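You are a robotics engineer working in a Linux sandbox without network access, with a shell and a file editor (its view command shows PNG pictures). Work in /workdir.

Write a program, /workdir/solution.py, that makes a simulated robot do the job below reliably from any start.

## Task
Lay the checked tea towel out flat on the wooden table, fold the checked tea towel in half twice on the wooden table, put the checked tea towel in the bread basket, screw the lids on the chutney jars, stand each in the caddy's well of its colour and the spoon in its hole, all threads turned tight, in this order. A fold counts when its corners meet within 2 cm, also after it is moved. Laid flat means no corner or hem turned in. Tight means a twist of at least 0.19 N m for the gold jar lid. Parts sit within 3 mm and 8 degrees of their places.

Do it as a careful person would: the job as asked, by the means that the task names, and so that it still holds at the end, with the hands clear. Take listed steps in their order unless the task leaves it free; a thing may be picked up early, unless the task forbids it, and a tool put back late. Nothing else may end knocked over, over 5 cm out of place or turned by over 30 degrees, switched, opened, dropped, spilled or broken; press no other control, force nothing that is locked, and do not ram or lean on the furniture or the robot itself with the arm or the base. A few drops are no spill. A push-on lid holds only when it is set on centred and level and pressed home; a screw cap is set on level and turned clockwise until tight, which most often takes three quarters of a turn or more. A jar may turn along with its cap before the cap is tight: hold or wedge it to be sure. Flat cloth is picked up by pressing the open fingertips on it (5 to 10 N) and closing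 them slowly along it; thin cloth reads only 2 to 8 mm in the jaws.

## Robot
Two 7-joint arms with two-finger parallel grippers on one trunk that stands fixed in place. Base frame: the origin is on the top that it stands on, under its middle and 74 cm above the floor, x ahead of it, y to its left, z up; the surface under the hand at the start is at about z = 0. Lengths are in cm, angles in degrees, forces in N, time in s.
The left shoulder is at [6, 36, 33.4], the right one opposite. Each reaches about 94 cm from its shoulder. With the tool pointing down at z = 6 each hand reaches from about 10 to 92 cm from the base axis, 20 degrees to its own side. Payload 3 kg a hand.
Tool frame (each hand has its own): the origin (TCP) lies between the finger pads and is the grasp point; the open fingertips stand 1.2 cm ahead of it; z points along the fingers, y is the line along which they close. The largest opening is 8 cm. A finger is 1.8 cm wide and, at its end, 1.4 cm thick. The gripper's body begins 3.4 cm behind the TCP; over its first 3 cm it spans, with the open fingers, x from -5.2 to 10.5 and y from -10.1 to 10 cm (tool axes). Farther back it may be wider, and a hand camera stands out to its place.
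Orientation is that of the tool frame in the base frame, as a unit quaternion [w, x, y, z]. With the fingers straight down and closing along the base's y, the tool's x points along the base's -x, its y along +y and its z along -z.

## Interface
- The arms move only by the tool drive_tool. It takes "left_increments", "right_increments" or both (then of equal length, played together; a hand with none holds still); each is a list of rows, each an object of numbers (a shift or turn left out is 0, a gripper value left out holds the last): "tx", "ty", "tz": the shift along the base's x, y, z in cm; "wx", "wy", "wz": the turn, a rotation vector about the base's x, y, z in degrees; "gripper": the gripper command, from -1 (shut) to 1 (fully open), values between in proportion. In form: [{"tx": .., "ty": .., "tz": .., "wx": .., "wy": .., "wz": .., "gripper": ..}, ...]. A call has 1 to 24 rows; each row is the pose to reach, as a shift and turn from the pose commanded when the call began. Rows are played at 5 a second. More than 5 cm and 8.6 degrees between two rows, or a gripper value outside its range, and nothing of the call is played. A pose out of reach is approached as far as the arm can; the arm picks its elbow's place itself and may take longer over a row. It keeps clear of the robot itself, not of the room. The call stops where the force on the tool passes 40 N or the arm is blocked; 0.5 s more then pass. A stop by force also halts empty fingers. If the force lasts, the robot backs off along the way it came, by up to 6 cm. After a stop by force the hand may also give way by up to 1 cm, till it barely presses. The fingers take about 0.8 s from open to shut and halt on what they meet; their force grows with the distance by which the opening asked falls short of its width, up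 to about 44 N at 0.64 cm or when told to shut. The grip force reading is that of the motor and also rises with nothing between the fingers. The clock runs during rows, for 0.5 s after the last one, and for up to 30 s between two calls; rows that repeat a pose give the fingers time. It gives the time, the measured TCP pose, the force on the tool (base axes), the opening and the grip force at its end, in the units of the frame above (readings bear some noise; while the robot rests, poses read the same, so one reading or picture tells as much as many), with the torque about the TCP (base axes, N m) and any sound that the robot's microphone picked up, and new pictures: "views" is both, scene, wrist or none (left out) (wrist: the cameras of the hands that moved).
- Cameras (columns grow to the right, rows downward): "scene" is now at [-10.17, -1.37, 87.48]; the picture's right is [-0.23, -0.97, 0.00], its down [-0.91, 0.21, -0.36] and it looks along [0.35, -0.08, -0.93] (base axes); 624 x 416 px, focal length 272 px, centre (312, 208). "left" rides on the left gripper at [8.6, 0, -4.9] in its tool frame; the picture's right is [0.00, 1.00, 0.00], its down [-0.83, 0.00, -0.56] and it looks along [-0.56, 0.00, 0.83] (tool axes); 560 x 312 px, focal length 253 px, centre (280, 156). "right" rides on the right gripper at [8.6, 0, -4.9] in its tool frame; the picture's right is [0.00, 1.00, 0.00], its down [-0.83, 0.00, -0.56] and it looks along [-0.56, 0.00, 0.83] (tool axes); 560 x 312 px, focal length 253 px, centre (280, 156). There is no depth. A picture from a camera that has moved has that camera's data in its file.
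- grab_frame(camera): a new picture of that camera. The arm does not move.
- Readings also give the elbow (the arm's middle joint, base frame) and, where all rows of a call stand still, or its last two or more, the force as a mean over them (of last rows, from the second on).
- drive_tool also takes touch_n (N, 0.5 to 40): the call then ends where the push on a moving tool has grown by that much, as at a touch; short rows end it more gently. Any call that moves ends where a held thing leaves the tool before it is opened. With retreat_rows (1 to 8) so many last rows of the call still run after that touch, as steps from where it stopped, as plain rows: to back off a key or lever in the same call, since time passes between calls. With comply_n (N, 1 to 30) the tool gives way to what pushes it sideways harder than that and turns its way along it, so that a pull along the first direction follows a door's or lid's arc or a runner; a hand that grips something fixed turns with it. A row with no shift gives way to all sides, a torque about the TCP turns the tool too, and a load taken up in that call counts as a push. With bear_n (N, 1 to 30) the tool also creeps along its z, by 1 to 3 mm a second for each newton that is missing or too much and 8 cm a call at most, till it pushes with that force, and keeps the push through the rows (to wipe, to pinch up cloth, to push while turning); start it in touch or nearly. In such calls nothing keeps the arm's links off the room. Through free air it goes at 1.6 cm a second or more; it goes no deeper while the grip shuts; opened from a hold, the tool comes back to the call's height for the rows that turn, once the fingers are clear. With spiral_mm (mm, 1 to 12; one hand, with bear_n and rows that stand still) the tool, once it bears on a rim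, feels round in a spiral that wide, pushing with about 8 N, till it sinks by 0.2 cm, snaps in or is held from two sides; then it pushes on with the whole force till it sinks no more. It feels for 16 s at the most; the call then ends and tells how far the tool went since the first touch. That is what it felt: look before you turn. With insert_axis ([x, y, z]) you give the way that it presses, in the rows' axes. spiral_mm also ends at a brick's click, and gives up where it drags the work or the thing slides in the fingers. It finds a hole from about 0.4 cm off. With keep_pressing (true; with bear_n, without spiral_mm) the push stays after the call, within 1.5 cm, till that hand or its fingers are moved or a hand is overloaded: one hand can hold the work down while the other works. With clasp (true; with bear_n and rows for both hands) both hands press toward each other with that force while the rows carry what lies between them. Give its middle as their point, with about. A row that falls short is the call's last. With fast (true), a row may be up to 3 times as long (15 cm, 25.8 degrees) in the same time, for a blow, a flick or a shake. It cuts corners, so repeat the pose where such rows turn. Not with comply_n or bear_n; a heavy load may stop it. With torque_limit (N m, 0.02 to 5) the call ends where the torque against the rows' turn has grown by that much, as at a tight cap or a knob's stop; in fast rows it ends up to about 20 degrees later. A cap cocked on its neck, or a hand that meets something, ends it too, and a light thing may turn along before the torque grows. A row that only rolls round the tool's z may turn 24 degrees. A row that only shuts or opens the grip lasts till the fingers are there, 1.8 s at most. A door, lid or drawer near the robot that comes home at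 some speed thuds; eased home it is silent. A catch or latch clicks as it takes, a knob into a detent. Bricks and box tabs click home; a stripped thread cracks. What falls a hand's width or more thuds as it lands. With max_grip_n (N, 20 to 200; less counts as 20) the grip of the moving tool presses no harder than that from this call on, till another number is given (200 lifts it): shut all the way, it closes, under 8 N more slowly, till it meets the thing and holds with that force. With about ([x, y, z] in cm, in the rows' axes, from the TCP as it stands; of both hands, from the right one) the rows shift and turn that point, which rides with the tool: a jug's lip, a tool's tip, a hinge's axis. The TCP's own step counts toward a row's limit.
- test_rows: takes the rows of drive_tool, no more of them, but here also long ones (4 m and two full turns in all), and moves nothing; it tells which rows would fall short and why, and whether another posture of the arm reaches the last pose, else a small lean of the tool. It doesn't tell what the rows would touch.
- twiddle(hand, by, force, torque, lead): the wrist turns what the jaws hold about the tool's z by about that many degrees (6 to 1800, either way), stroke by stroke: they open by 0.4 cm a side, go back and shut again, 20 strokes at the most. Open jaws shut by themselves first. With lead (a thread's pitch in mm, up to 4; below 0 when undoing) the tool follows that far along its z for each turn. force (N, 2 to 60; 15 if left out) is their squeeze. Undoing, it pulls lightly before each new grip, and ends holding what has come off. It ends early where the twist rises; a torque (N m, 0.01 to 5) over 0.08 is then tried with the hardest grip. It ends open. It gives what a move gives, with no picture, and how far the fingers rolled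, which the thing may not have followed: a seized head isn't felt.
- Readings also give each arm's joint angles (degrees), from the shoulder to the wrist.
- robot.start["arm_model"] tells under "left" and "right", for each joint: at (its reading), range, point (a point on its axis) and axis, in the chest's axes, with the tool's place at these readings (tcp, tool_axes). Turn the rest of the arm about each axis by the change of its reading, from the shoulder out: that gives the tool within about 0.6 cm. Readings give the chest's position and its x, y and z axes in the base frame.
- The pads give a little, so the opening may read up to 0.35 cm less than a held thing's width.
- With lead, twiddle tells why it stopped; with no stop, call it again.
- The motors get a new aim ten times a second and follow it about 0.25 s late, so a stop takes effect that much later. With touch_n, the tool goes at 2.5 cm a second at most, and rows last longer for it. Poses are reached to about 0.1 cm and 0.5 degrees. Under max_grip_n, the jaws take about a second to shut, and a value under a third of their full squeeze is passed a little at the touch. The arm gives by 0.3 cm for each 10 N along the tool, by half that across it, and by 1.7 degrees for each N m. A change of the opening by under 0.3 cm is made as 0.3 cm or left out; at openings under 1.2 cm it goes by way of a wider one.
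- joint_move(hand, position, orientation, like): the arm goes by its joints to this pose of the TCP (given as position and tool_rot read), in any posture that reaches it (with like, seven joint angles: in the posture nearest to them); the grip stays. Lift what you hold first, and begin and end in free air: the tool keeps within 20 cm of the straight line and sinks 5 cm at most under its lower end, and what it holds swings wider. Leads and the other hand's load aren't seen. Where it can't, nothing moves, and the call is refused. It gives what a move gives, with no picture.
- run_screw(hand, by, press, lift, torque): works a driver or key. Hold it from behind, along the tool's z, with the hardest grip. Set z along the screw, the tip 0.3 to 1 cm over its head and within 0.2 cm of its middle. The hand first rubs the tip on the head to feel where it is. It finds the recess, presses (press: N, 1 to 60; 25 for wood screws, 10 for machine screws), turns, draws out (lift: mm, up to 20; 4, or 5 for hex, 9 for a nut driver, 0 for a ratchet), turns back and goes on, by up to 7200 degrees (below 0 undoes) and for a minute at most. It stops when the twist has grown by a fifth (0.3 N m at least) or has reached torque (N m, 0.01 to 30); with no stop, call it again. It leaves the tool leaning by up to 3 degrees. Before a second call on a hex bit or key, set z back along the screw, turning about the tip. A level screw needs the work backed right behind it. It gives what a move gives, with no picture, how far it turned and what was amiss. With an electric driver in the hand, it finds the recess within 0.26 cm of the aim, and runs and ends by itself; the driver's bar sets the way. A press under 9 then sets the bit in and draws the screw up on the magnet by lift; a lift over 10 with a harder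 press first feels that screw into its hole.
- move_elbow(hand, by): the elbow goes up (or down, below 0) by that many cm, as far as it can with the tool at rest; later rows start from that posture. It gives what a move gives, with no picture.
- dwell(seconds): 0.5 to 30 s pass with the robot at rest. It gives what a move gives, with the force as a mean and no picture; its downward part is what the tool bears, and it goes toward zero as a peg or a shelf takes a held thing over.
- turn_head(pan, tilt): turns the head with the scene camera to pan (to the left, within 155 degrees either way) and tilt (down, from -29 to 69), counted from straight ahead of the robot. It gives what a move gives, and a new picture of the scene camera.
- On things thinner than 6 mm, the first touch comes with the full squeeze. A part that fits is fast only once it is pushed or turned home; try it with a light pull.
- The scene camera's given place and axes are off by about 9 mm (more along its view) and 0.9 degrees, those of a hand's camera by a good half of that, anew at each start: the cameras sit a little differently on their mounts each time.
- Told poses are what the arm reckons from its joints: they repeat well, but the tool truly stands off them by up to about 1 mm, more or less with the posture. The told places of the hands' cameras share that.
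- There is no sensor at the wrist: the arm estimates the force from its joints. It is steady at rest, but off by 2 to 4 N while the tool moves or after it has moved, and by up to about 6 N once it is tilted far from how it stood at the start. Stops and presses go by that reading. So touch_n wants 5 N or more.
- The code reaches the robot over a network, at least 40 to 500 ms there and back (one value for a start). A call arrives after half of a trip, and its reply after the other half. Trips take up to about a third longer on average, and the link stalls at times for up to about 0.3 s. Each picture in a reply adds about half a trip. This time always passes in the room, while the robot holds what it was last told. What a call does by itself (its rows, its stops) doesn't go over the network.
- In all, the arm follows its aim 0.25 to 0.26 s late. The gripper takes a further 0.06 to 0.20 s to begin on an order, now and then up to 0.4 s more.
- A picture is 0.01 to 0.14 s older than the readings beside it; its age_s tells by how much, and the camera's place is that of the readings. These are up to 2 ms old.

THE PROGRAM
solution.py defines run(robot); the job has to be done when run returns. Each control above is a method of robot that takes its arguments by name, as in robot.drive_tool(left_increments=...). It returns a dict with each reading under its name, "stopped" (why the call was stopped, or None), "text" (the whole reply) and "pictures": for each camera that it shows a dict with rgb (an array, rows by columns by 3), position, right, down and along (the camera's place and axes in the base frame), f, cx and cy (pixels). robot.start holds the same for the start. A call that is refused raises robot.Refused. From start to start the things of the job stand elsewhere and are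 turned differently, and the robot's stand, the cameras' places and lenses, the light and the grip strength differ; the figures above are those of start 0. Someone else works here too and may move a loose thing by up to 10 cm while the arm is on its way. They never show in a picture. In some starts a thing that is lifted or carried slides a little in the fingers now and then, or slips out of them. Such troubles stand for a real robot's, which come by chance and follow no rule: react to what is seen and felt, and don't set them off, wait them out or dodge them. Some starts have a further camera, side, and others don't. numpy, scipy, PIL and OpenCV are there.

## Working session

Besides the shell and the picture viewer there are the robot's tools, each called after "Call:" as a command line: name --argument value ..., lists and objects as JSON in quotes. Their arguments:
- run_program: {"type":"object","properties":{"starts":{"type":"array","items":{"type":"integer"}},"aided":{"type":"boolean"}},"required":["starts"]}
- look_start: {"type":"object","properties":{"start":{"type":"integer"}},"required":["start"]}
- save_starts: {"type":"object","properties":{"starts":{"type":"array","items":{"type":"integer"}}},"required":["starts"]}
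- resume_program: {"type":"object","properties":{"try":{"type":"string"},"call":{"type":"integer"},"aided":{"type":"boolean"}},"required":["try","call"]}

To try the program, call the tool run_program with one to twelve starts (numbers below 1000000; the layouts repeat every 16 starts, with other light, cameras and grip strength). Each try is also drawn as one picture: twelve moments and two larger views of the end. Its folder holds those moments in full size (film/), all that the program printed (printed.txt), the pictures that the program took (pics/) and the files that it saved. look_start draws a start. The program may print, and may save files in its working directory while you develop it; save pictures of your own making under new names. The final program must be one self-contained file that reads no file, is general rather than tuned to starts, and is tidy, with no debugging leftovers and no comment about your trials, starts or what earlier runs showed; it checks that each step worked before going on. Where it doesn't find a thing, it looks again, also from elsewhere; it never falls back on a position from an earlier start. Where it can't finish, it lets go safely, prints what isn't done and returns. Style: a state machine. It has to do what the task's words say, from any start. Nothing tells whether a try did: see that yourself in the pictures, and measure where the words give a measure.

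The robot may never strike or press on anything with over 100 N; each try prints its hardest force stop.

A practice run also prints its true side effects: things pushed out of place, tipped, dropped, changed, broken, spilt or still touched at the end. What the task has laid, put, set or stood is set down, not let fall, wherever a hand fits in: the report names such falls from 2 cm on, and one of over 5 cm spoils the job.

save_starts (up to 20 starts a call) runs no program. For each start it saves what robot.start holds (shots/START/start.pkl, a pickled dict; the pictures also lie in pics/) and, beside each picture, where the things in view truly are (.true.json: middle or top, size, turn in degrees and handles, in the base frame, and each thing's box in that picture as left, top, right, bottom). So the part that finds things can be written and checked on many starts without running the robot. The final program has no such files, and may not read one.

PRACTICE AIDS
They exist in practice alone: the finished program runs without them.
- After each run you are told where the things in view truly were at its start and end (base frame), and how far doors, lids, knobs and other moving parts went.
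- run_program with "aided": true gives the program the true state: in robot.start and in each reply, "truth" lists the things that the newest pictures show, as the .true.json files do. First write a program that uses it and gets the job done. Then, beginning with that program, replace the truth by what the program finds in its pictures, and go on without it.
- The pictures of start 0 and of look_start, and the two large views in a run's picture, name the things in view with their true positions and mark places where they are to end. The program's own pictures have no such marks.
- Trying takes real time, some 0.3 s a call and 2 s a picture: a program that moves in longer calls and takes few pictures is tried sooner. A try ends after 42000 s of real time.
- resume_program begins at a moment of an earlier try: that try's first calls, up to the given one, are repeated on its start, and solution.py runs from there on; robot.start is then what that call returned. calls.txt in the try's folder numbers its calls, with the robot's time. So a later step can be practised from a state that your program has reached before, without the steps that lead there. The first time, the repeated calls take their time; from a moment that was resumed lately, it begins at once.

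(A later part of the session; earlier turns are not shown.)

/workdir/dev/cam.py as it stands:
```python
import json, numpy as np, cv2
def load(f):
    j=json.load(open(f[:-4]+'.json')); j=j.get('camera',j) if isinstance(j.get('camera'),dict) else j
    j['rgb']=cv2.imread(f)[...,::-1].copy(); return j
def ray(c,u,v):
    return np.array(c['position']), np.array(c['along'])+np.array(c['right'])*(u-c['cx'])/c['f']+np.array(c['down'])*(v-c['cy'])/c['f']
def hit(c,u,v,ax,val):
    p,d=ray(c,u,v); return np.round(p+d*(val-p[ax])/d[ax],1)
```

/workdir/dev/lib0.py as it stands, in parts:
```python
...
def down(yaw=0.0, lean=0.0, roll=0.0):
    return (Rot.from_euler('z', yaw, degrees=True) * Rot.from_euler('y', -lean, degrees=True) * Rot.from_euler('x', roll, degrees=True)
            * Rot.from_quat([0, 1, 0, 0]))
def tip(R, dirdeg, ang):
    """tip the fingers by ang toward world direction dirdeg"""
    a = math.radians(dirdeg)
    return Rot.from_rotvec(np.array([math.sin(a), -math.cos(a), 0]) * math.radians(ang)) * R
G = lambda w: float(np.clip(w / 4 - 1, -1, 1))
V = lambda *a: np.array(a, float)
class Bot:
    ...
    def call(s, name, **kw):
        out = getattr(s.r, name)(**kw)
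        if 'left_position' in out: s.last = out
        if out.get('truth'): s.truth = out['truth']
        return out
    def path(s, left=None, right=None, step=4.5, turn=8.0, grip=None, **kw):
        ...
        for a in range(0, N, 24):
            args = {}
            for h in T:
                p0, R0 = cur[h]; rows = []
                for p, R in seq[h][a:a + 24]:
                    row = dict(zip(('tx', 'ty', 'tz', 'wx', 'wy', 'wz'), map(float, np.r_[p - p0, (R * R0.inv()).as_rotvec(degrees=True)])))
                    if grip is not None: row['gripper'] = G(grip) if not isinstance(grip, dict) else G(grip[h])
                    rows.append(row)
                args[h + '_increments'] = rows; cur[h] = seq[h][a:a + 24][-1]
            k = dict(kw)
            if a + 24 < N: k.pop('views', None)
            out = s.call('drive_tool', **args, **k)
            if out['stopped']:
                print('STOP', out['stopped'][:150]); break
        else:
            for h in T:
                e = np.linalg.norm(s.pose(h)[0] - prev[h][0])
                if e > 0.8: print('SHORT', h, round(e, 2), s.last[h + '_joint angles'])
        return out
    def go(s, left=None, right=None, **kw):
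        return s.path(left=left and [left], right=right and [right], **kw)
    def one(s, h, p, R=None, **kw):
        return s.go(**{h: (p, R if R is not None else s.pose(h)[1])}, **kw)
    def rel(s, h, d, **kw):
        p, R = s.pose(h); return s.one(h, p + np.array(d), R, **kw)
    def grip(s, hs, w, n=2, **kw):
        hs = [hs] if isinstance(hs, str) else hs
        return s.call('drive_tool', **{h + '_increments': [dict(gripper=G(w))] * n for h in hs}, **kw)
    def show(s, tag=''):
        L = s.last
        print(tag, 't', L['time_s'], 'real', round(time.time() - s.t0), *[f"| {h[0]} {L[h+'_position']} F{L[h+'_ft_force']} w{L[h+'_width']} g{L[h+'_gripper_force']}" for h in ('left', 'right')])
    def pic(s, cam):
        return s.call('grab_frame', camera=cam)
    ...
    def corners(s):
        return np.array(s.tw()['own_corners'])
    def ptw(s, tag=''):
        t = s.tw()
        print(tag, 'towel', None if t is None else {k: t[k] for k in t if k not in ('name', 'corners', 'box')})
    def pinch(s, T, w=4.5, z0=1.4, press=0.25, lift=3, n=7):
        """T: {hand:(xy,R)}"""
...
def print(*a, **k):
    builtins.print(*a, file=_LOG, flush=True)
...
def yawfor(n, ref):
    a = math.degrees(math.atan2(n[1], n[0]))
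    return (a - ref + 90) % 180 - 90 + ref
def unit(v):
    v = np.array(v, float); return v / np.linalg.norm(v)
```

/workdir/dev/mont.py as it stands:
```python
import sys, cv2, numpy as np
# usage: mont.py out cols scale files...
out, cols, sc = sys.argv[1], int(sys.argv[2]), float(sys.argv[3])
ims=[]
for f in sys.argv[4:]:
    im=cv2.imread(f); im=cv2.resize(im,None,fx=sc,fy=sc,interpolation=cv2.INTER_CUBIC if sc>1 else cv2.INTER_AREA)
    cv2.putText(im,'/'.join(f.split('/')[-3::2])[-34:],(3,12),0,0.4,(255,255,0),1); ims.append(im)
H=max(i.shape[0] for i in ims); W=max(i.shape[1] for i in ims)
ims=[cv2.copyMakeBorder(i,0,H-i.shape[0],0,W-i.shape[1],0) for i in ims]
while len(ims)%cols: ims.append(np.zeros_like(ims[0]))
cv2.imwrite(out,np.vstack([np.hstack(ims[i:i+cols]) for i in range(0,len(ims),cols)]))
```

```bash
cd /workdir; for s in 0 1 3 4 7 9; do echo == $s; cut -c1-330 runs/014_start$s/log.txt | grep -v '^ t '; done; python3 dev/mont.py /tmp/m.png 3 0.8 $(for s in 0 1 3 4 7 9; do ls runs/014_start$s/pics/*_right.png | sed -n 3p; done) $(for s in 0 1 9; do ls runs/014_start$s/pics/*_left.png | tail -1; done)
```

```text
== 0
PINCH ['left'] [[34.6, -23.0]] [True] [(0.19, 44.2)] [(1.43, 6.5), [(1.43, 5.8, 0.19, 43.7)]] [] t 15.6
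trail towel {'centre': [51.2, 31.0, 2.9], 'top_z': 18.2, 'own_corners': [[45.7, 16.7, 0.1], [52.1, 10.7, 0.1], [53.1, 28.1, 0.2], [49.3, 42.9, 18.2]], 'lies_open': 0.36}
PINCH ['right'] [[52.0, 14.0]] [True] [(0.26, 16.8)] [(1.41, 4.3), [(1.4, 5.6, 0.26, 16.8)]] [] t 49.1
diag towel {'centre': [58.8, 27.6, 1.1], 'top_z': 3.4, 'own_corners': [[54.4, 14.5, 0.1], [63.0, 5.8, 1.5], [40.0, 34.2, 0.3], [63.4, 45.8, 3.2]], 'lies_open': 0.49}
SHORT right 1.48 [32.0, 56.3, 36.8, 42.4, -22.0, 105.2, 23.5]
laid towel {'centre': [58.8, 27.6, 1.1], 'top_z': 3.5, 'own_corners': [[54.3, 14.6, 0.1], [65.8, 5.4, 1.0], [40.0, 34.3, 0.3], [63.4, 45.8, 3.3]], 'lies_open': 0.5}
PINCH ['right'] [[57.4, 15.6]] [True] [(0.58, 6.4)] [(1.56, 9.1), [(1.57, 5.7, 0.61, 8.9)]] [] t 77.4
edge towel {'centre': [48.3, 22.5, 30.6], 'top_z': 36.4, 'own_corners': [[45.2, 8.8, 36.4], [47.4, 15.4, 23.9], [40.0, 24.0, 18.0], [49.7, 42.2, 36.3]], 'lies_open': 0.3}
down towel {'centre': [64.1, 22.8, 1.1], 'top_z': 4.0, 'own_corners': [[63.4, 8.8, 2.9], [59.2, 14.2, 0.1], [46.7, 24.4, 0.3], [67.8, 42.3, 3.3]], 'lies_open': 0.43}
flat towel {'centre': [64.0, 22.8, 1.1], 'top_z': 3.7, 'own_corners': [[63.2, 8.9, 1.1], [58.5, 14.4, 0.1], [46.7, 24.3, 0.3], [67.2, 46.2, 3.3]], 'lies_open': 0.46}
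== 1
PINCH ['left'] [[34.6, -23.0]] [True] [(0.25, 11.3)] [(1.38, 4.5), [(1.43, 5.3, 0.25, 10.9)]] [] t 20.9
trail towel {'centre': [50.7, 30.5, 3.1], 'top_z': 18.1, 'own_corners': [[56.0, 18.4, 1.5], [50.9, 12.0, 0.1], [43.9, 30.9, 1.3], [49.5, 42.9, 18.1]], 'lies_open': 0.36}
PINCH ['right'] [[50.9, 15.3]] [False] [(0.0, 16.3)] [(1.45, 8.1), [(1.47, 7.5, 0.0, 16.6)]] [] t 53.0
PINCH ['right'] [[49.8, 15.6]] [False] [(0.0, 24.7)] [(1.44, 7.9), [(1.47, 8.2, 0.0, 24.8)]] [] t 64.1
PINCH ['right'] [[48.4, 15.9]] [True] [(0.2, 35.3)] [(1.43, 6.7), [(1.47, 5.1, 0.2, 34.8)]] [] t 74.6
STOP stopped in row 22 (right hand): the force on the tool passed its limit at 40 N (the readings are from after the stop); the commanded pose is now the m
diag towel {'centre': [58.0, 25.6, 1.5], 'top_z': 5.8, 'own_corners': [[43.0, 19.6, 0.1], [63.4, 3.3, 0.8], [44.1, 30.4, 0.3], [60.9, 45.8, 4.9]], 'lies_open': 0.46}
SHORT right 1.56 [33.2, 55.5, 33.4, 42.9, -19.7, 104.3, 22.0]
laid towel {'centre': [58.6, 27.7, 0.7], 'top_z': 5.1, 'own_corners': [[43.0, 20.2, 0.1], [63.6, 6.7, 0.1], [43.4, 31.2, 0.4], [61.0, 45.8, 5.1]], 'lies_open': 0.52}
PINCH ['right'] [[46.2, 20.8]] [True] [(0.21, 35.5)] [(1.4, 7.6), [(1.39, 9.2, 0.21, 35.0)]] [] t 95.6
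edge towel {'centre': [48.7, 27.7, 22.5], 'top_z': 36.2, 'own_corners': [[45.3, 8.9, 35.0], [50.8, 9.5, 9.3], [41.2, 40.4, 7.7], [49.9, 42.6, 36.2]], 'lies_open': 0.17}
down towel {'centre': [55.4, 27.5, 0.5], 'top_z': 3.3, 'own_corners': [[63.4, 9.1, 1.4], [44.5, 8.4, 0.1], [38.5, 45.5, 1.5], [67.8, 42.5, 3.3]], 'lies_open': 0.79}
flat towel {'centre': [55.4, 27.6, 0.4], 'top_z': 4.0, 'own_corners': [[63.3, 9.2, 0.2], [44.5, 8.4, 0.1], [38.3, 45.8, 0.4], [68.0, 44.2, 4.0]], 'lies_open': 0.82}
== 3
PINCH ['left'] [[34.6, -23.0]] [True] [(0.22, 31.3)] [(1.42, 6.1), [(1.43, 7.3, 0.22, 31.8)]] [] t 14.1
trail towel {'centre': [49.8, 32.0, 3.4], 'top_z': 18.1, 'own_corners': [[53.1, 18.7, 1.1], [49.6, 11.7, 0.1], [49.6, 33.9, 0.3], [49.4, 42.9, 17.8]], 'lies_open': 0.34}
PINCH ['right'] [[49.6, 15.0]] [False] [(0.0, 29.6)] [(1.41, 4.7), [(1.4, 5.3, 0.0, 29.3)]] [] t 40.8
PINCH ['right'] [[48.5, 15.4]] [True] [(0.17, 39.5)] [(1.41, 4.5), [(1.43, 3.7, 0.17, 40.0)]] [] t 51.3
diag towel {'centre': [58.6, 28.1, 0.7], 'top_z': 3.3, 'own_corners': [[43.5, 20.5, 0.2], [63.6, 2.8, 1.5], [43.5, 35.5, 0.5], [63.4, 46.0, 2.9]], 'lies_open': 0.52}
laid towel {'centre': [58.7, 29.3, 0.5], 'top_z': 3.3, 'own_corners': [[43.7, 21.1, 0.2], [65.9, 5.0, 1.2], [43.5, 36.3, 0.5], [63.4, 46.0, 2.9]], 'lies_open': 0.53}
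SHORT right 21.36 [38.8, 56.5, 23.4, 36.9, -11.7, 107.3, 22.7]
STOP stopped in row 2 (right hand): the arm was blocked (forearm on the other arm); the commanded pose is now the measured one
== 4
PINCH ['left'] [[34.6, -23.0]] [True] [(0.2, 38.7)] [(1.38, 6.1), [(1.38, 5.2, 0.2, 39.2)]] [] t 16.4
trail towel {'centre': [50.3, 30.0, 3.2], 'top_z': 18.3, 'own_corners': [[47.6, 16.9, 0.3], [53.7, 11.0, 0.1], [53.3, 26.1, 0.9], [49.3, 43.3, 18.3]], 'lies_open': 0.37}
PINCH ['right'] [[53.1, 14.2]] [True] [(0.21, 38.7)] [(1.46, 7.5), [(1.47, 4.7, 0.21, 38.4)]] [] t 45.5
SHORT right 0.86 [7.9, 60.4, 36.3, 84.0, -39.3, 42.9, -30.7]
diag towel {'centre': [59.8, 27.0, 1.5], 'top_z': 3.8, 'own_corners': [[58.4, 14.6, 2.3], [62.7, 5.6, 3.6], [62.8, 24.1, 0.2], [63.3, 46.4, 3.4]], 'lies_open': 0.34}
SHORT right 0.93 [29.9, 51.8, 35.3, 50.4, -17.7, 98.7, 24.2]
laid towel {'centre': [59.7, 27.1, 1.4], 'top_z': 3.8, 'own_corners': [[57.9, 14.9, 2.2], [64.4, 5.5, 1.0], [62.8, 24.1, 0.2], [63.3, 46.4, 3.3]], 'lies_open': 0.35}
abort
== 7
PINCH ['left'] [[34.6, -23.0]] [False] [(0.0, 29.6)] [(1.41, 4.4), [(1.42, 4.5, 0.0, 30.1)]] [] t 14.2
PINCH ['left'] [[35.2, -22.9]] [True] [(0.24, 38.8)] [(1.4, 6.0), [(1.39, 5.9, 0.24, 39.1)]] [] t 24.0
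trail towel {'centre': [51.8, 33.8, 3.6], 'top_z': 18.2, 'own_corners': [[52.6, 18.6, 1.6], [51.8, 15.1, 0.1], [44.5, 43.6, 2.6], [50.8, 43.0, 17.5]], 'lies_open': 0.34}
PINCH ['right'] [[51.8, 18.4]] [True] [(0.24, 38.8)] [(1.5, 5.3), [(1.51, 3.3, 0.26, 39.1)]] [] t 50.9
SHORT left 0.8 [24.5, 44.9, -35.9, 112.9, 44.8, 37.0, -131.6]
SHORT right 1.41 [5.1, 63.0, 41.2, 83.0, -44.2, 44.8, -29.4]
diag towel {'centre': [61.8, 26.8, 1.4], 'top_z': 5.2, 'own_corners': [[64.1, 10.5, 5.2], [56.1, 6.7, 0.1], [47.6, 37.9, 0.4], [64.7, 45.2, 3.0]], 'lies_open': 0.39}
SHORT right 0.94 [28.4, 53.3, 39.4, 49.3, -21.1, 100.1, 25.3]
laid towel {'centre': [61.7, 31.1, 0.7], 'top_z': 3.5, 'own_corners': [[67.0, 23.8, 2.2], [60.4, 8.6, 0.1], [46.8, 39.7, 0.3], [64.7, 46.0, 2.8]], 'lies_open': 0.43}
abort
== 9
PINCH ['left'] [[34.6, -23.0]] [True] [(0.22, 27.6)] [(1.42, 4.5), [(1.46, 0.8, 0.66, 0.2)]] ['stopped in row 6 (left hand): the held thing left the tool; the commanded pose is now the '] t 14.4
trail towel {'centre': [51.5, 30.6, 3.1], 'top_z': 18.2, 'own_corners': [[45.2, 21.9, 0.1], [56.2, 10.6, 0.1], [47.4, 29.0, 0.1], [49.6, 43.0, 18.2]], 'lies_open': 0.39}
PINCH ['right'] [[55.4, 13.8]] [True] [(0.27, 12.5)] [(1.49, 6.7), [(1.54, 1.5, 0.71, 0.1)]] ['stopped in row 6 (right hand): the held thing left the tool; the commanded pose is now the'] t 40.3
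diag towel {'centre': [58.4, 26.4, 0.8], 'top_z': 4.1, 'own_corners': [[50.4, 16.8, 0.1], [58.3, 5.0, 0.1], [40.6, 34.4, 0.3], [63.2, 46.1, 3.2]], 'lies_open': 0.53}
SHORT right 0.94 [35.0, 56.9, 32.1, 38.7, -18.7, 106.8, 22.7]
laid towel {'centre': [58.9, 27.2, 0.5], 'top_z': 3.2, 'own_corners': [[48.3, 17.5, 0.1], [61.3, 3.4, 0.1], [40.6, 34.8, 0.3], [63.3, 46.0, 3.2]], 'lies_open': 0.57}
PINCH ['right'] [[51.6, 17.9]] [True] [(0.27, 31.0)] [(1.48, 6.5), [(1.57, 5.3, 0.27, 30.9)]] [] t 61.2
edge towel {'centre': [48.7, 26.1, 23.4], 'top_z': 36.6, 'own_corners': [[45.8, 8.8, 34.5], [44.8, 9.8, 10.5], [40.1, 34.7, 9.8], [50.0, 42.7, 36.3]], 'lies_open': 0.16}
down towel {'centre': [56.9, 25.6, 0.6], 'top_z': 4.0, 'own_corners': [[64.3, 9.0, 1.1], [46.1, 3.7, 0.4], [39.4, 41.2, 3.3], [68.1, 42.8, 3.4]], 'lies_open': 0.75}
flat towel {'centre': [56.9, 25.9, 0.3], 'top_z': 4.2, 'own_corners': [[64.4, 10.0, 0.1], [46.1, 3.7, 0.1], [38.9, 42.4, 0.4], [68.1, 44.2, 4.2]], 'lies_open': 0.82}
```

View /tmp/m.png

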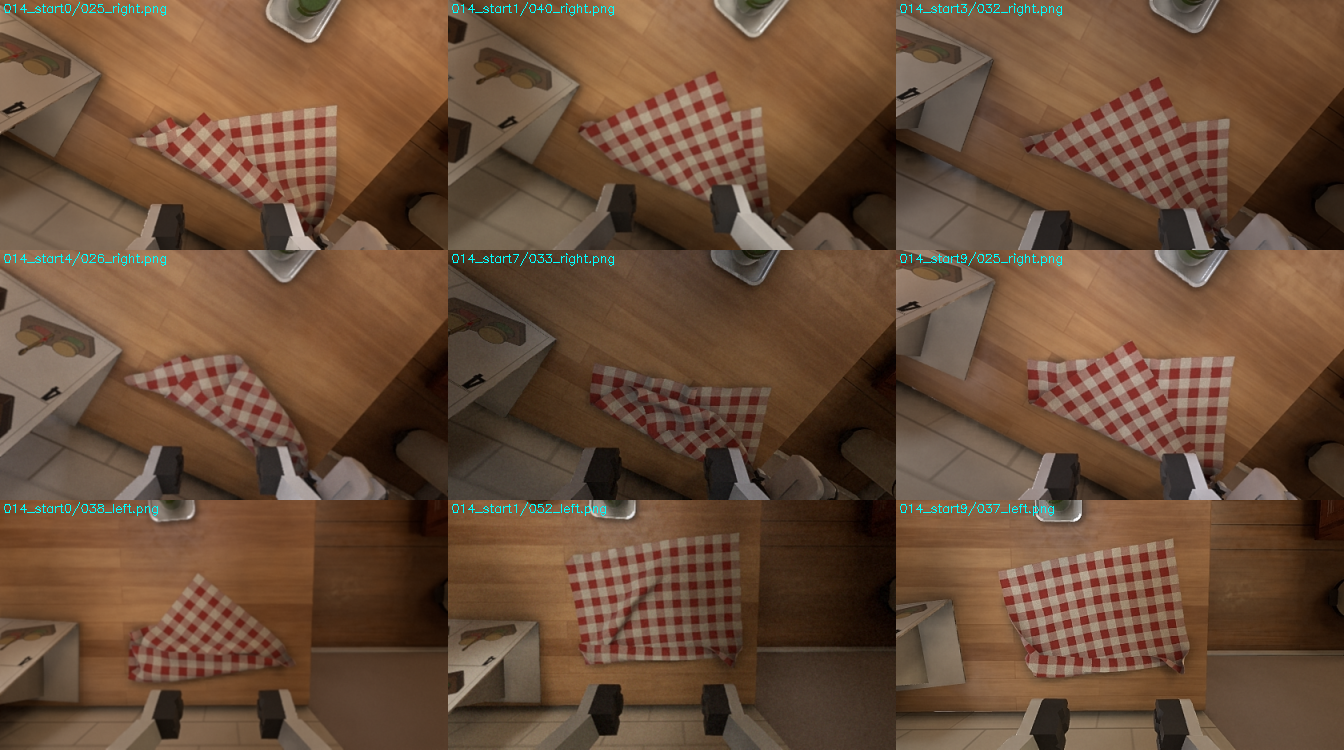

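View /workdir/runs/014_start7/film.png

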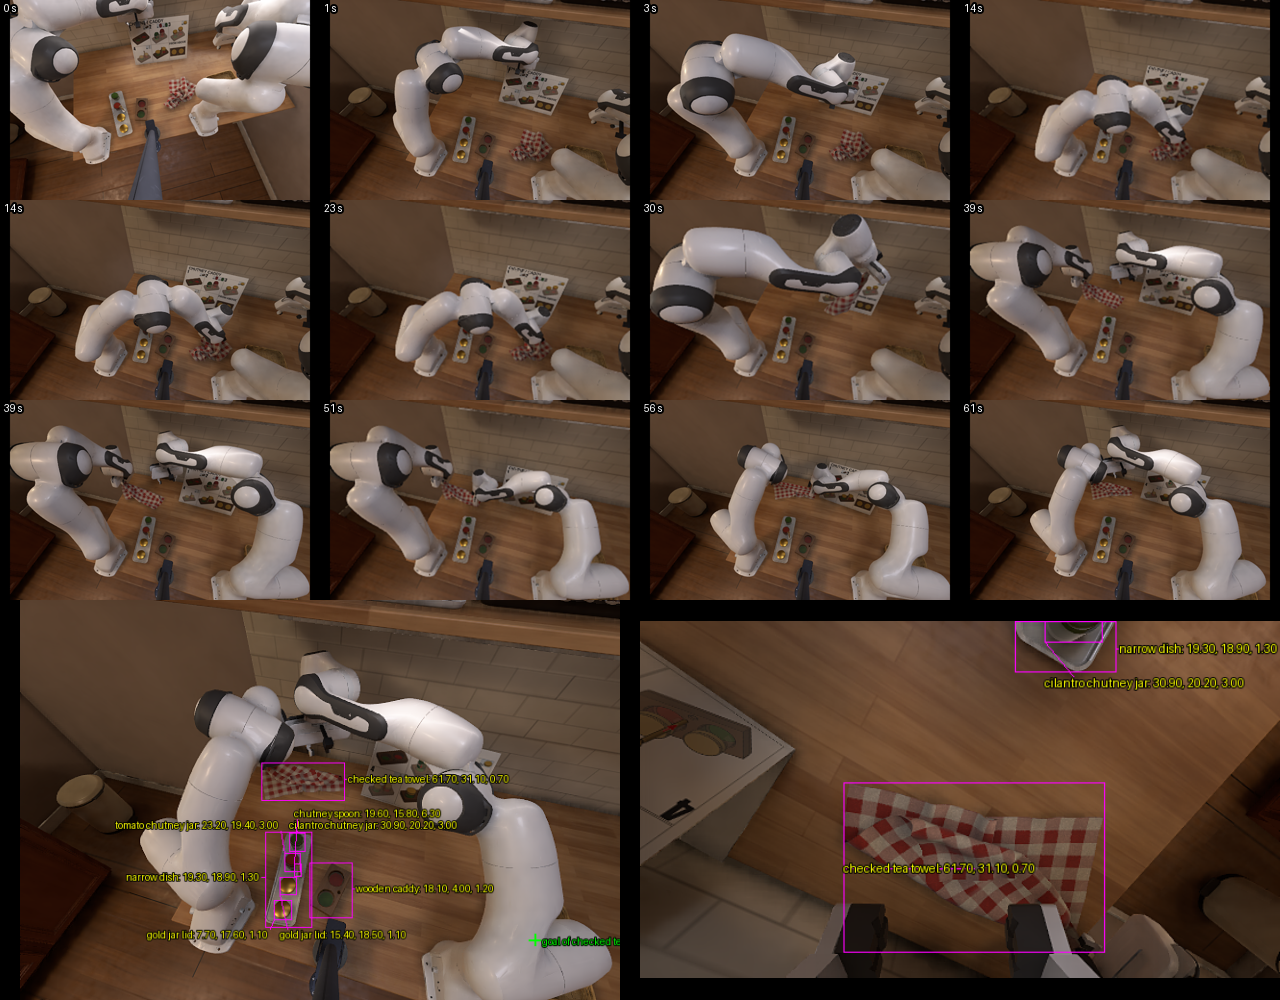

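```bash
cd /workdir
cat > dev/t10.py <<'EOF'
def run(robot):
    b=Bot(robot); b.pic('scene'); c=b.corners(); b.ptw()
    # left pinches corner 2, right watches
    t=c[2][:2]; e=unit(c[1][:2]-t); n=V(-e[1],e[0]); n=n if n[0]>0 else -n
    p=t+1.6*e+3.7*n; R=down(yawfor(n,-90))
    b.go(left=([p[0],p[1],12],R),right=([50,5,14],down(100,30)),grip=dict(left=4.5,right=8))
    b.one('right',[47,20,8],down(95,35),views='wrist')
    b.pinch({'left':(p,R)},4.5,lift=0.2); b.pic('right'); b.ptw('closed')
    b.rel('left',[0,0,3]); b.pic('right'); b.ptw('up3')
    b.rel('left',[3,0,6]); b.pic('right'); b.ptw('up9')
    b.one('left',[p[0],p[1],2.0],step=2); b.pic('right'); b.ptw('down')
    b.grip('left',5); b.pic('right'); b.ptw('open')
    b.rel('left',[0,0,8]); b.pic('right'); b.ptw('away')
    b.one('right',[47,8,10],down(95,45)); b.one('left',[45,42,12],down(0),grip=8); b.pic('right'); b.show()
    b.one('left',[45,42,12],down(-90)); b.pic('right'); b.show()
    b.one('left',[45,42,12],down(-180)); b.pic('right'); b.show()
EOF
cat dev/lib0.py dev/t10.py > solution.py
```

```text
(no output)
```

Call:
resume_program --try "runs/014_start9" --call 30 --aided true

```text
start 9: the program ran to its end; ended at 110 s after 25 calls; force stops 0; side effects: none; picture: runs/015_start9/film.png
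truly, at the start (base frame, cm): checked tea towel middle [22.6, -24.2, 1.8], its own corners [[19.6, -16.6, 0.1], [14.1, -22.2, 2.0], [29.0, -35.4, 0.3], [36.9, -20.6, 0.1]], 31% lying open; wooden table top [36.9, -26.2, 0.0], turned -90.0 degrees; wooden caddy middle [20.8, 2.0, 1.2], turned -101.0 degrees; cilantro chutney jar middle [31.1, 17.5, 3.0], turned -90.0 degrees; tomato chutney jar middle [23.3, 17.5, 3.0], turned -90.0 degrees; chutney spoon middle [19.4, 14.3, 6.3], turned -90.0 degrees; gold jar lid middle [15.5, 17.5, 1.1], turned -90.0 degrees; gold jar lid middle [7.7, 17.5, 1.1], turned -90.0 degrees; leaflet middle [63.1, -25.7, 13.3], turned -81.0 degrees; bread basket middle [21.0, -57.7, 2.0], turned -86.0 degrees
truly, at the end (base frame, cm): checked tea towel middle [56.3, 27.4, 0.4], its own corners [[62.7, 11.0, 0.1], [43.5, 7.7, 0.1], [38.3, 42.4, 0.2], [66.4, 45.7, 4.5]], 77% lying open; wooden table top [36.9, -26.2, 0.0], turned -90.0 degrees; wooden caddy middle [20.8, 2.0, 1.2], turned -101.0 degrees; cilantro chutney jar middle [31.1, 17.5, 3.0], turned -90.0 degrees; tomato chutney jar middle [23.3, 17.5, 3.0], turned -90.0 degrees; chutney spoon middle [19.4, 14.3, 6.3], turned -90.0 degrees; gold jar lid middle [15.5, 17.5, 1.1], turned -90.0 degrees; gold jar lid middle [7.7, 17.5, 1.1], turned -90.0 degrees; narrow dish middle [19.4, 17.5, 1.3], turned -90.0 degrees; leaflet middle [64.2, -26.6, 13.3], turned -83.0 degrees
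```

```bash
cd /workdir; cut -c1-300 runs/015_start9/log.txt; ls runs/015_start9/pics/*_right.png | tail -10; python3 dev/mont.py /tmp/m.png 3 0.8 $(ls runs/015_start9/pics/*_right.png | tail -9)
```

```text
 towel {'centre': [56.9, 25.9, 0.3], 'top_z': 4.2, 'own_corners': [[64.4, 10.0, 0.1], [46.1, 3.7, 0.1], [38.9, 42.4, 0.4], [68.1, 44.2, 4.2]], 'lies_open': 0.82}
PINCH ['left'] [[42.8, 41.5]] [True] [(0.25, 31.1)] [(1.35, 5.7), [(1.36, 6.6, 0.25, 31.2)]] [] t 89.2
closed towel {'centre': [56.4, 26.9, 0.4], 'top_z': 4.5, 'own_corners': [[63.4, 10.7, 0.1], [44.8, 5.4, 0.1], [39.3, 42.0, 0.2], [66.9, 45.5, 4.5]], 'lies_open': 0.8}
up3 towel {'centre': [56.3, 26.9, 0.6], 'top_z': 4.7, 'own_corners': [[63.3, 10.7, 0.1], [44.7, 5.5, 0.1], [39.3, 41.9, 3.2], [66.4, 45.7, 4.5]], 'lies_open': 0.79}
up9 towel {'centre': [56.6, 27.5, 1.6], 'top_z': 10.8, 'own_corners': [[62.8, 11.0, 0.1], [43.5, 7.8, 0.1], [42.2, 41.6, 9.2], [66.3, 45.7, 4.5]], 'lies_open': 0.73}
down towel {'centre': [56.3, 27.5, 0.5], 'top_z': 4.5, 'own_corners': [[62.7, 11.0, 0.1], [43.5, 7.8, 0.1], [39.4, 41.9, 0.8], [66.4, 45.7, 4.5]], 'lies_open': 0.75}
open towel {'centre': [56.3, 27.4, 0.5], 'top_z': 4.5, 'own_corners': [[62.7, 11.0, 0.1], [43.5, 7.7, 0.1], [38.5, 41.0, 1.0], [66.4, 45.7, 4.5]], 'lies_open': 0.76}
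away towel {'centre': [56.3, 27.4, 0.4], 'top_z': 4.5, 'own_corners': [[62.7, 11.0, 0.1], [43.5, 7.7, 0.1], [38.3, 42.4, 0.2], [66.4, 45.7, 4.5]], 'lies_open': 0.77}
 t 103.4 real 85 | l [45.02, 42.0, 12.08] F[0.2, 0.4, -0.5] w7.97 g0.1 | r [47.08, 7.94, 10.02] F[-1.2, 1.9, 1.4] w7.97 g0.0
 t 106.6 real 88 | l [44.92, 42.02, 11.95] F[-1.0, -0.3, 0.6] w7.97 g0.1 | r [47.08, 7.95, 10.01] F[-1.0, 1.9, 1.4] w7.97 g0.1
 t 109.8 real 92 | l [45.08, 42.04, 12.1] F[0.2, -1.5, 0.7] w7.97 g0.1 | r [47.08, 7.95, 10.02] F[-0.9, 1.8, 1.3] w7.97 g0.0
runs/015_start9/pics/044_right.png
runs/015_start9/pics/051_right.png
runs/015_start9/pics/053_right.png
runs/015_start9/pics/055_right.png
runs/015_start9/pics/057_right.png
runs/015_start9/pics/060_right.png
runs/015_start9/pics/062_right.png
runs/015_start9/pics/066_right.png
runs/015_start9/pics/068_right.png
runs/015_start9/pics/071_right.png
```

View /tmp/m.png

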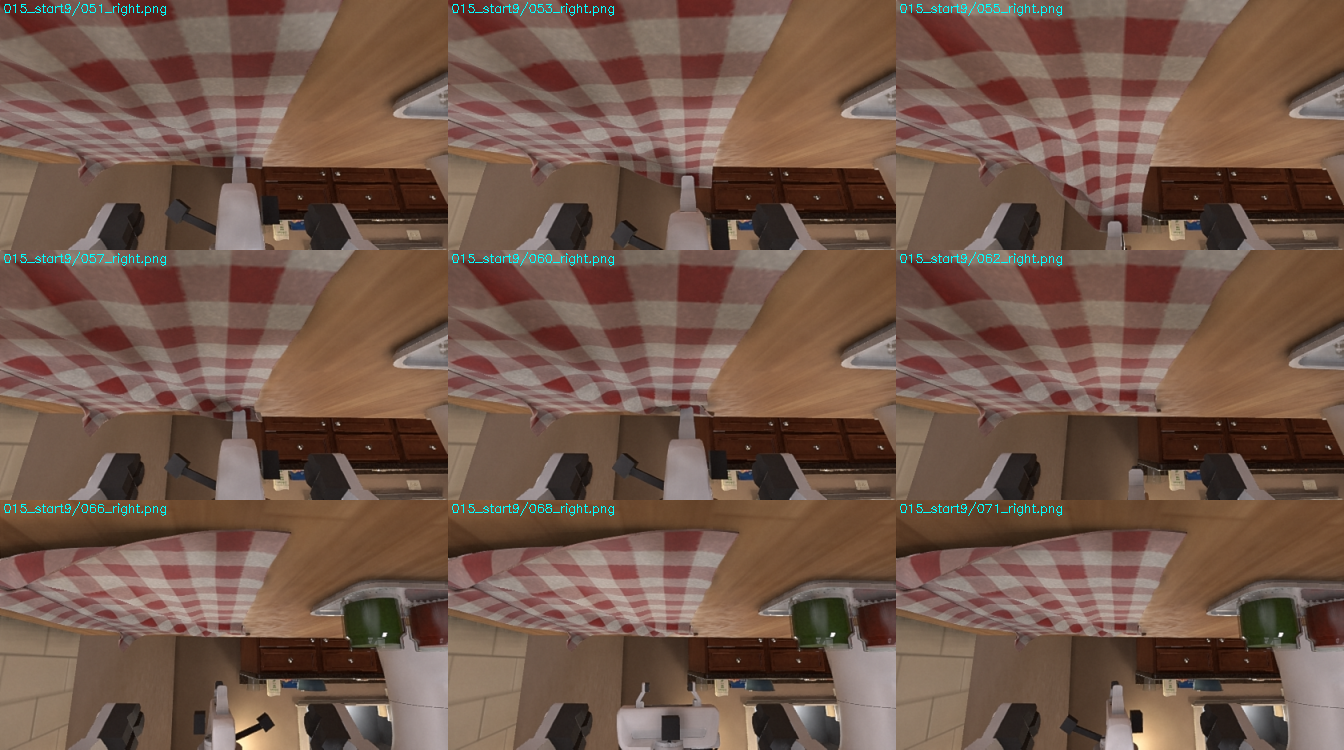

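```bash
cd /workdir && python3 -c "
import cv2,numpy as np
d='runs/015_start9/pics/'
o=[]
for n,(x,y) in zip((51,53,55,57,60,62),((295,205),(295,225),(275,265),(295,205),(295,205),(295,205))):
    im=cv2.imread(d+f'{n:03d}_right.png'); im=cv2.copyMakeBorder(im,0,50,0,0,0)
    o.append(cv2.resize(im[y-45:y+35,x-70:x+50][::-1,::-1],None,fx=3.5,fy=3.5,interpolation=cv2.INTER_CUBIC))
cv2.imwrite('/tmp/m.png',np.vstack([np.hstack(o[:3]),np.hstack(o[3:])]))
import sys; sys.path.insert(0,'dev')
from cam import *
c=load(d+'071_right.png')
for nm,u,v in (('cam cube far',205,276),('cube low',219,266),('cube top',213,292),('cube in',229,280),('body l',261,290),('body r',292,290),('box r',308,275),('box low',300,263),('box top',300,290),('body low',277,260),('tip',275,229)):
    print(nm,hit(c,u,v,1,42))
"
```

```text
cam cube far [56.  42.  18.3]
cube low [53.9 42.  16.8]
cube top [54.6 42.  20.6]
cube in [52.2 42.  18.9]
body l [47.2 42.  20.5]
body r [42.2 42.  20.7]
box r [39.6 42.  18.5]
box low [40.9 42.  16.6]
box top [40.9 42.  20.7]
body low [44.6 42.  16.1]
tip [45.  42.  11.2]
```

View /tmp/m.png

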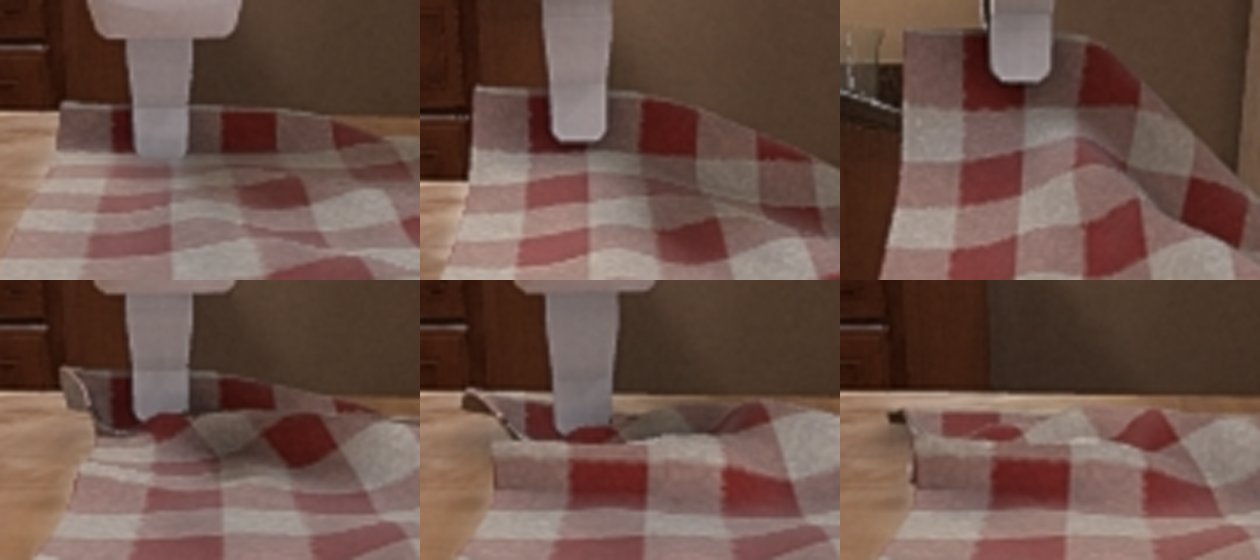

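```bash
cd /workdir
cat > dev/t11.py <<'EOF'
def edgegrip(t,e,n,ref,a=2.0,L=3.9,w=4.5):
    return t[:2]+a*e+(L-w/2)*n, down(yawfor(e,ref))
def look(b,tag):
    b.go(left=([60,28,38],down(0,-30)),right=([40,-15,30],down(45))); b.pic('left'); b.ptw(tag)
def pick2(b,ir,il,a=2.0):
    c=b.corners(); e=unit(c[il][:2]-c[ir][:2]); n=V(e[1],-e[0])
    pr,Rr=edgegrip(c[ir],e,n,90,a); pl,Rl=edgegrip(c[il],-e,n,-90,a)
    b.go(left=([*pl,18],Rl),right=([*pr,18],Rr),grip=4.5)
    if not b.pinch({'left':(pl,Rl),'right':(pr,Rr)}): raise SystemExit
    return np.linalg.norm(pl-pr)
def both(b,pts,D,yc=26.7,**kw):
    return b.path(left=[([x,yc+D/2,z],tip(down(-90),0,ro)) for x,z,ro,le in pts],right=[([x,yc-D/2,z],tip(down(90,le),0,ro)) for x,z,ro,le in pts],grip=0,**kw)
def letgo(b,hs,o,w=2.5,wipe=4.0):
    b.call('drive_tool',**{h+'_increments':[dict(tx=o[0]*d,ty=o[1]*d,tz=z,gripper=G(g)) for d,z,g in ((0,0,0),(w/4,0,w/2),(w/2,0,w),(w/2,0,w),(w/2+wipe/3,0,w),(w/2+wipe*2/3,0,w),(w/2+wipe,0,w),(w/2+wipe,2,w),(w/2+wipe-1,6,w),(w/2+wipe-3,10,w))] for h in hs})
def run(robot):
    b=Bot(robot); b.pic('scene')
    try:
        D=pick2(b,1,2); print('D',D); D=min(D,36)
        both(b,[(46,18,0,0),(52,33,15,-15),(73,33,55,-15)],D,step=4); b.show(); b.pic('scene'); b.ptw('hang')
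        both(b,[(73,29,55,-15),(68,26,45,-15),(58,16.5,20,-10),(47,5,0,0),(44,1.75,0,0)],D,step=2.5); b.show(); b.pic('scene'); b.ptw('down')
        letgo(b,['left','right'],(-1,0)); look(b,'flat')
        D=pick2(b,1,2); print('D',D); D=min(D,36)
        both(b,[(46,18,0,0),(44,32,0,0),(39,32,0,0)],D,step=4)
        both(b,[(39,29,0,0),(44,26.5,0,0),(57,16,0,-10)],D,step=2.5,views='both'); b.show(); b.ptw('half')
        c=b.corners(); er=c[0][:2]; el=c[3][:2]; e=unit(el-er); n=V(e[1],-e[0]); m=(el+er)/2+3.9*n
        ya=math.degrees(math.atan2(n[1],n[0]))
        pts=[(8,13),(2.5,6),(0,1.9)]
        b.path(left=[([*(m+e*D/2+n*d),z],down(-90+ya)) for d,z in pts],right=[([*(m-e*D/2+n*d),z],down(90+ya)) for d,z in pts],step=2,grip=0,views='wrist'); b.show(); b.ptw('folded')
        letgo(b,['left','right'],-n); look(b,'fold1')
    except SystemExit: print('abort')
EOF
cat dev/lib0.py dev/t11.py > solution.py
```

```text
(no output)
```

Call:
resume_program --try "runs/014_start9" --call 30 --aided true

```text
start 9: the program ran to its end; ended at 132 s after 24 calls; force stops 1, the hardest at 70 N; side effects: none; picture: runs/016_start9/film.png
truly, at the start (base frame, cm): checked tea towel middle [22.6, -24.2, 1.8], its own corners [[19.6, -16.6, 0.1], [14.1, -22.2, 2.0], [29.0, -35.4, 0.3], [36.9, -20.6, 0.1]], 31% lying open; wooden table top [36.9, -26.2, 0.0], turned -90.0 degrees; wooden caddy middle [20.8, 2.0, 1.2], turned -101.0 degrees; cilantro chutney jar middle [31.1, 17.5, 3.0], turned -90.0 degrees; tomato chutney jar middle [23.3, 17.5, 3.0], turned -90.0 degrees; chutney spoon middle [19.4, 14.3, 6.3], turned -90.0 degrees; gold jar lid middle [15.5, 17.5, 1.1], turned -90.0 degrees; gold jar lid middle [7.7, 17.5, 1.1],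 turned -90.0 degrees; leaflet middle [63.1, -25.7, 13.3], turned -81.0 degrees; bread basket middle [21.0, -57.7, 2.0], turned -86.0 degrees
truly, at the end (base frame, cm): checked tea towel middle [48.5, 23.1, 0.4], its own corners [[40.4, 4.6, 0.2], [45.3, 5.2, 0.3], [46.9, 42.8, 0.3], [41.6, 43.2, 0.1]], 51% lying open; wooden table top [36.9, -26.2, 0.0], turned -90.0 degrees; wooden caddy middle [20.8, 2.0, 1.2], turned -101.0 degrees; cilantro chutney jar middle [31.1, 17.5, 3.0], turned -90.0 degrees; tomato chutney jar middle [23.3, 17.5, 3.0], turned -90.0 degrees; chutney spoon middle [19.4, 14.3, 6.3], turned -90.0 degrees; gold jar lid middle [15.5, 17.5, 1.1], turned -90.0 degrees; gold jar lid middle [7.7, 17.5, 1.1], turned -90.0 degrees; leaflet middle [64.2, -26.6, 13.3], turned -83.0 degrees
```

```bash
cd /workdir; cut -c1-420 runs/016_start9/log.txt; ls runs/016_start9/pics/*.png | tail -12 | tr '\n' ' '; python3 dev/mont.py /tmp/m.png 3 0.8 $(ls runs/016_start9/pics/*.png | tail -9)
```

```text
PINCH ['left', 'right'] [[40.9, 40.7], [47.4, 6.0]] [True, True] [(0.24, 31.0), (0.25, 30.3)] [(1.37, 14.3), (1.39, 4.2), [(1.45, 0.1, 0.24, 30.9), (1.44, 0.4, 0.25, 30.6)]] ['stopped in row 9 (left hand): the force on the tool passed its limit at 70 N (the readings'] t 87.5
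D 35.36406991153227
 t 91.6 real 41 | l [73.01, 44.36, 33.0] F[-0.6, -0.7, 1.1] w0.24 g31.3 | r [72.95, 9.0, 33.0] F[0.2, 0.9, 0.1] w0.25 g31.0
hang towel {'centre': [75.2, 26.3, 19.3], 'top_z': 33.3, 'own_corners': [[78.6, 7.2, 5.0], [73.6, 7.0, 32.5], [74.1, 46.3, 32.1], [78.7, 44.6, 4.3]], 'lies_open': 0.14}
 t 96.4 real 54 | l [43.92, 44.35, 1.77] F[0.2, -0.1, 0.4] w0.24 g30.9 | r [43.97, 9.06, 1.7] F[1.5, 0.1, 0.6] w0.25 g31.6
down towel {'centre': [57.0, 26.7, 0.2], 'top_z': 2.0, 'own_corners': [[72.5, 6.8, 0.7], [44.0, 7.3, 0.5], [43.8, 46.3, 0.4], [72.5, 46.5, 0.5]], 'lies_open': 0.96}
flat towel {'centre': [56.1, 26.6, 0.1], 'top_z': 1.6, 'own_corners': [[71.1, 6.4, 0.7], [42.5, 7.7, 0.1], [40.7, 46.5, 0.1], [72.2, 46.0, 0.6]], 'lies_open': 0.99}
PINCH ['left', 'right'] [[42.4, 44.6], [44.1, 9.8]] [True, True] [(0.24, 30.7), (0.24, 30.6)] [(1.39, 6.7), (1.43, 7.9), [(1.39, 13.4, 0.24, 31.0), (1.49, 7.0, 0.25, 31.3)]] [] t 117.4
D 34.84173013654257
 t 123.0 real 96 | l [57.1, 44.19, 15.95] F[-0.3, -0.5, 0.3] w0.24 g31.0 | r [57.06, 9.33, 15.96] F[0.1, -0.5, 0.4] w0.24 g31.0
half towel {'centre': [52.5, 24.9, 5.9], 'top_z': 16.6, 'own_corners': [[45.6, 5.5, 0.1], [57.3, 7.5, 12.7], [57.0, 46.0, 14.6], [43.6, 42.6, 0.1]], 'lies_open': 0.52}
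 t 125.8 real 103 | l [47.45, 41.6, 1.94] F[0.8, -1.4, 0.7] w0.24 g30.9 | r [49.39, 6.85, 1.88] F[1.0, 0.4, 2.1] w0.24 g30.9
folded towel {'centre': [50.4, 23.4, 0.4], 'top_z': 2.1, 'own_corners': [[44.9, 4.8, 0.1], [49.7, 5.2, 0.3], [47.3, 43.4, 0.6], [41.2, 42.9, 0.1]], 'lies_open': 0.53}
fold1 towel {'centre': [48.5, 23.1, 0.4], 'top_z': 2.8, 'own_corners': [[40.4, 4.6, 0.2], [45.3, 5.2, 0.3], [46.9, 42.8, 0.3], [41.6, 43.2, 0.1]], 'lies_open': 0.51}
runs/016_start9/pics/041_right.png runs/016_start9/pics/041_scene.png runs/016_start9/pics/042_scene.png runs/016_start9/pics/052_scene.png runs/016_start9/pics/054_scene.png runs/016_start9/pics/058_left.png runs/016_start9/pics/067_left.png runs/016_start9/pics/067_right.png runs/016_start9/pics/067_scene.png runs/016_start9/pics/068_left.png runs/016_start9/pics/068_right.png runs/016_start9/pics/072_left.png 
```

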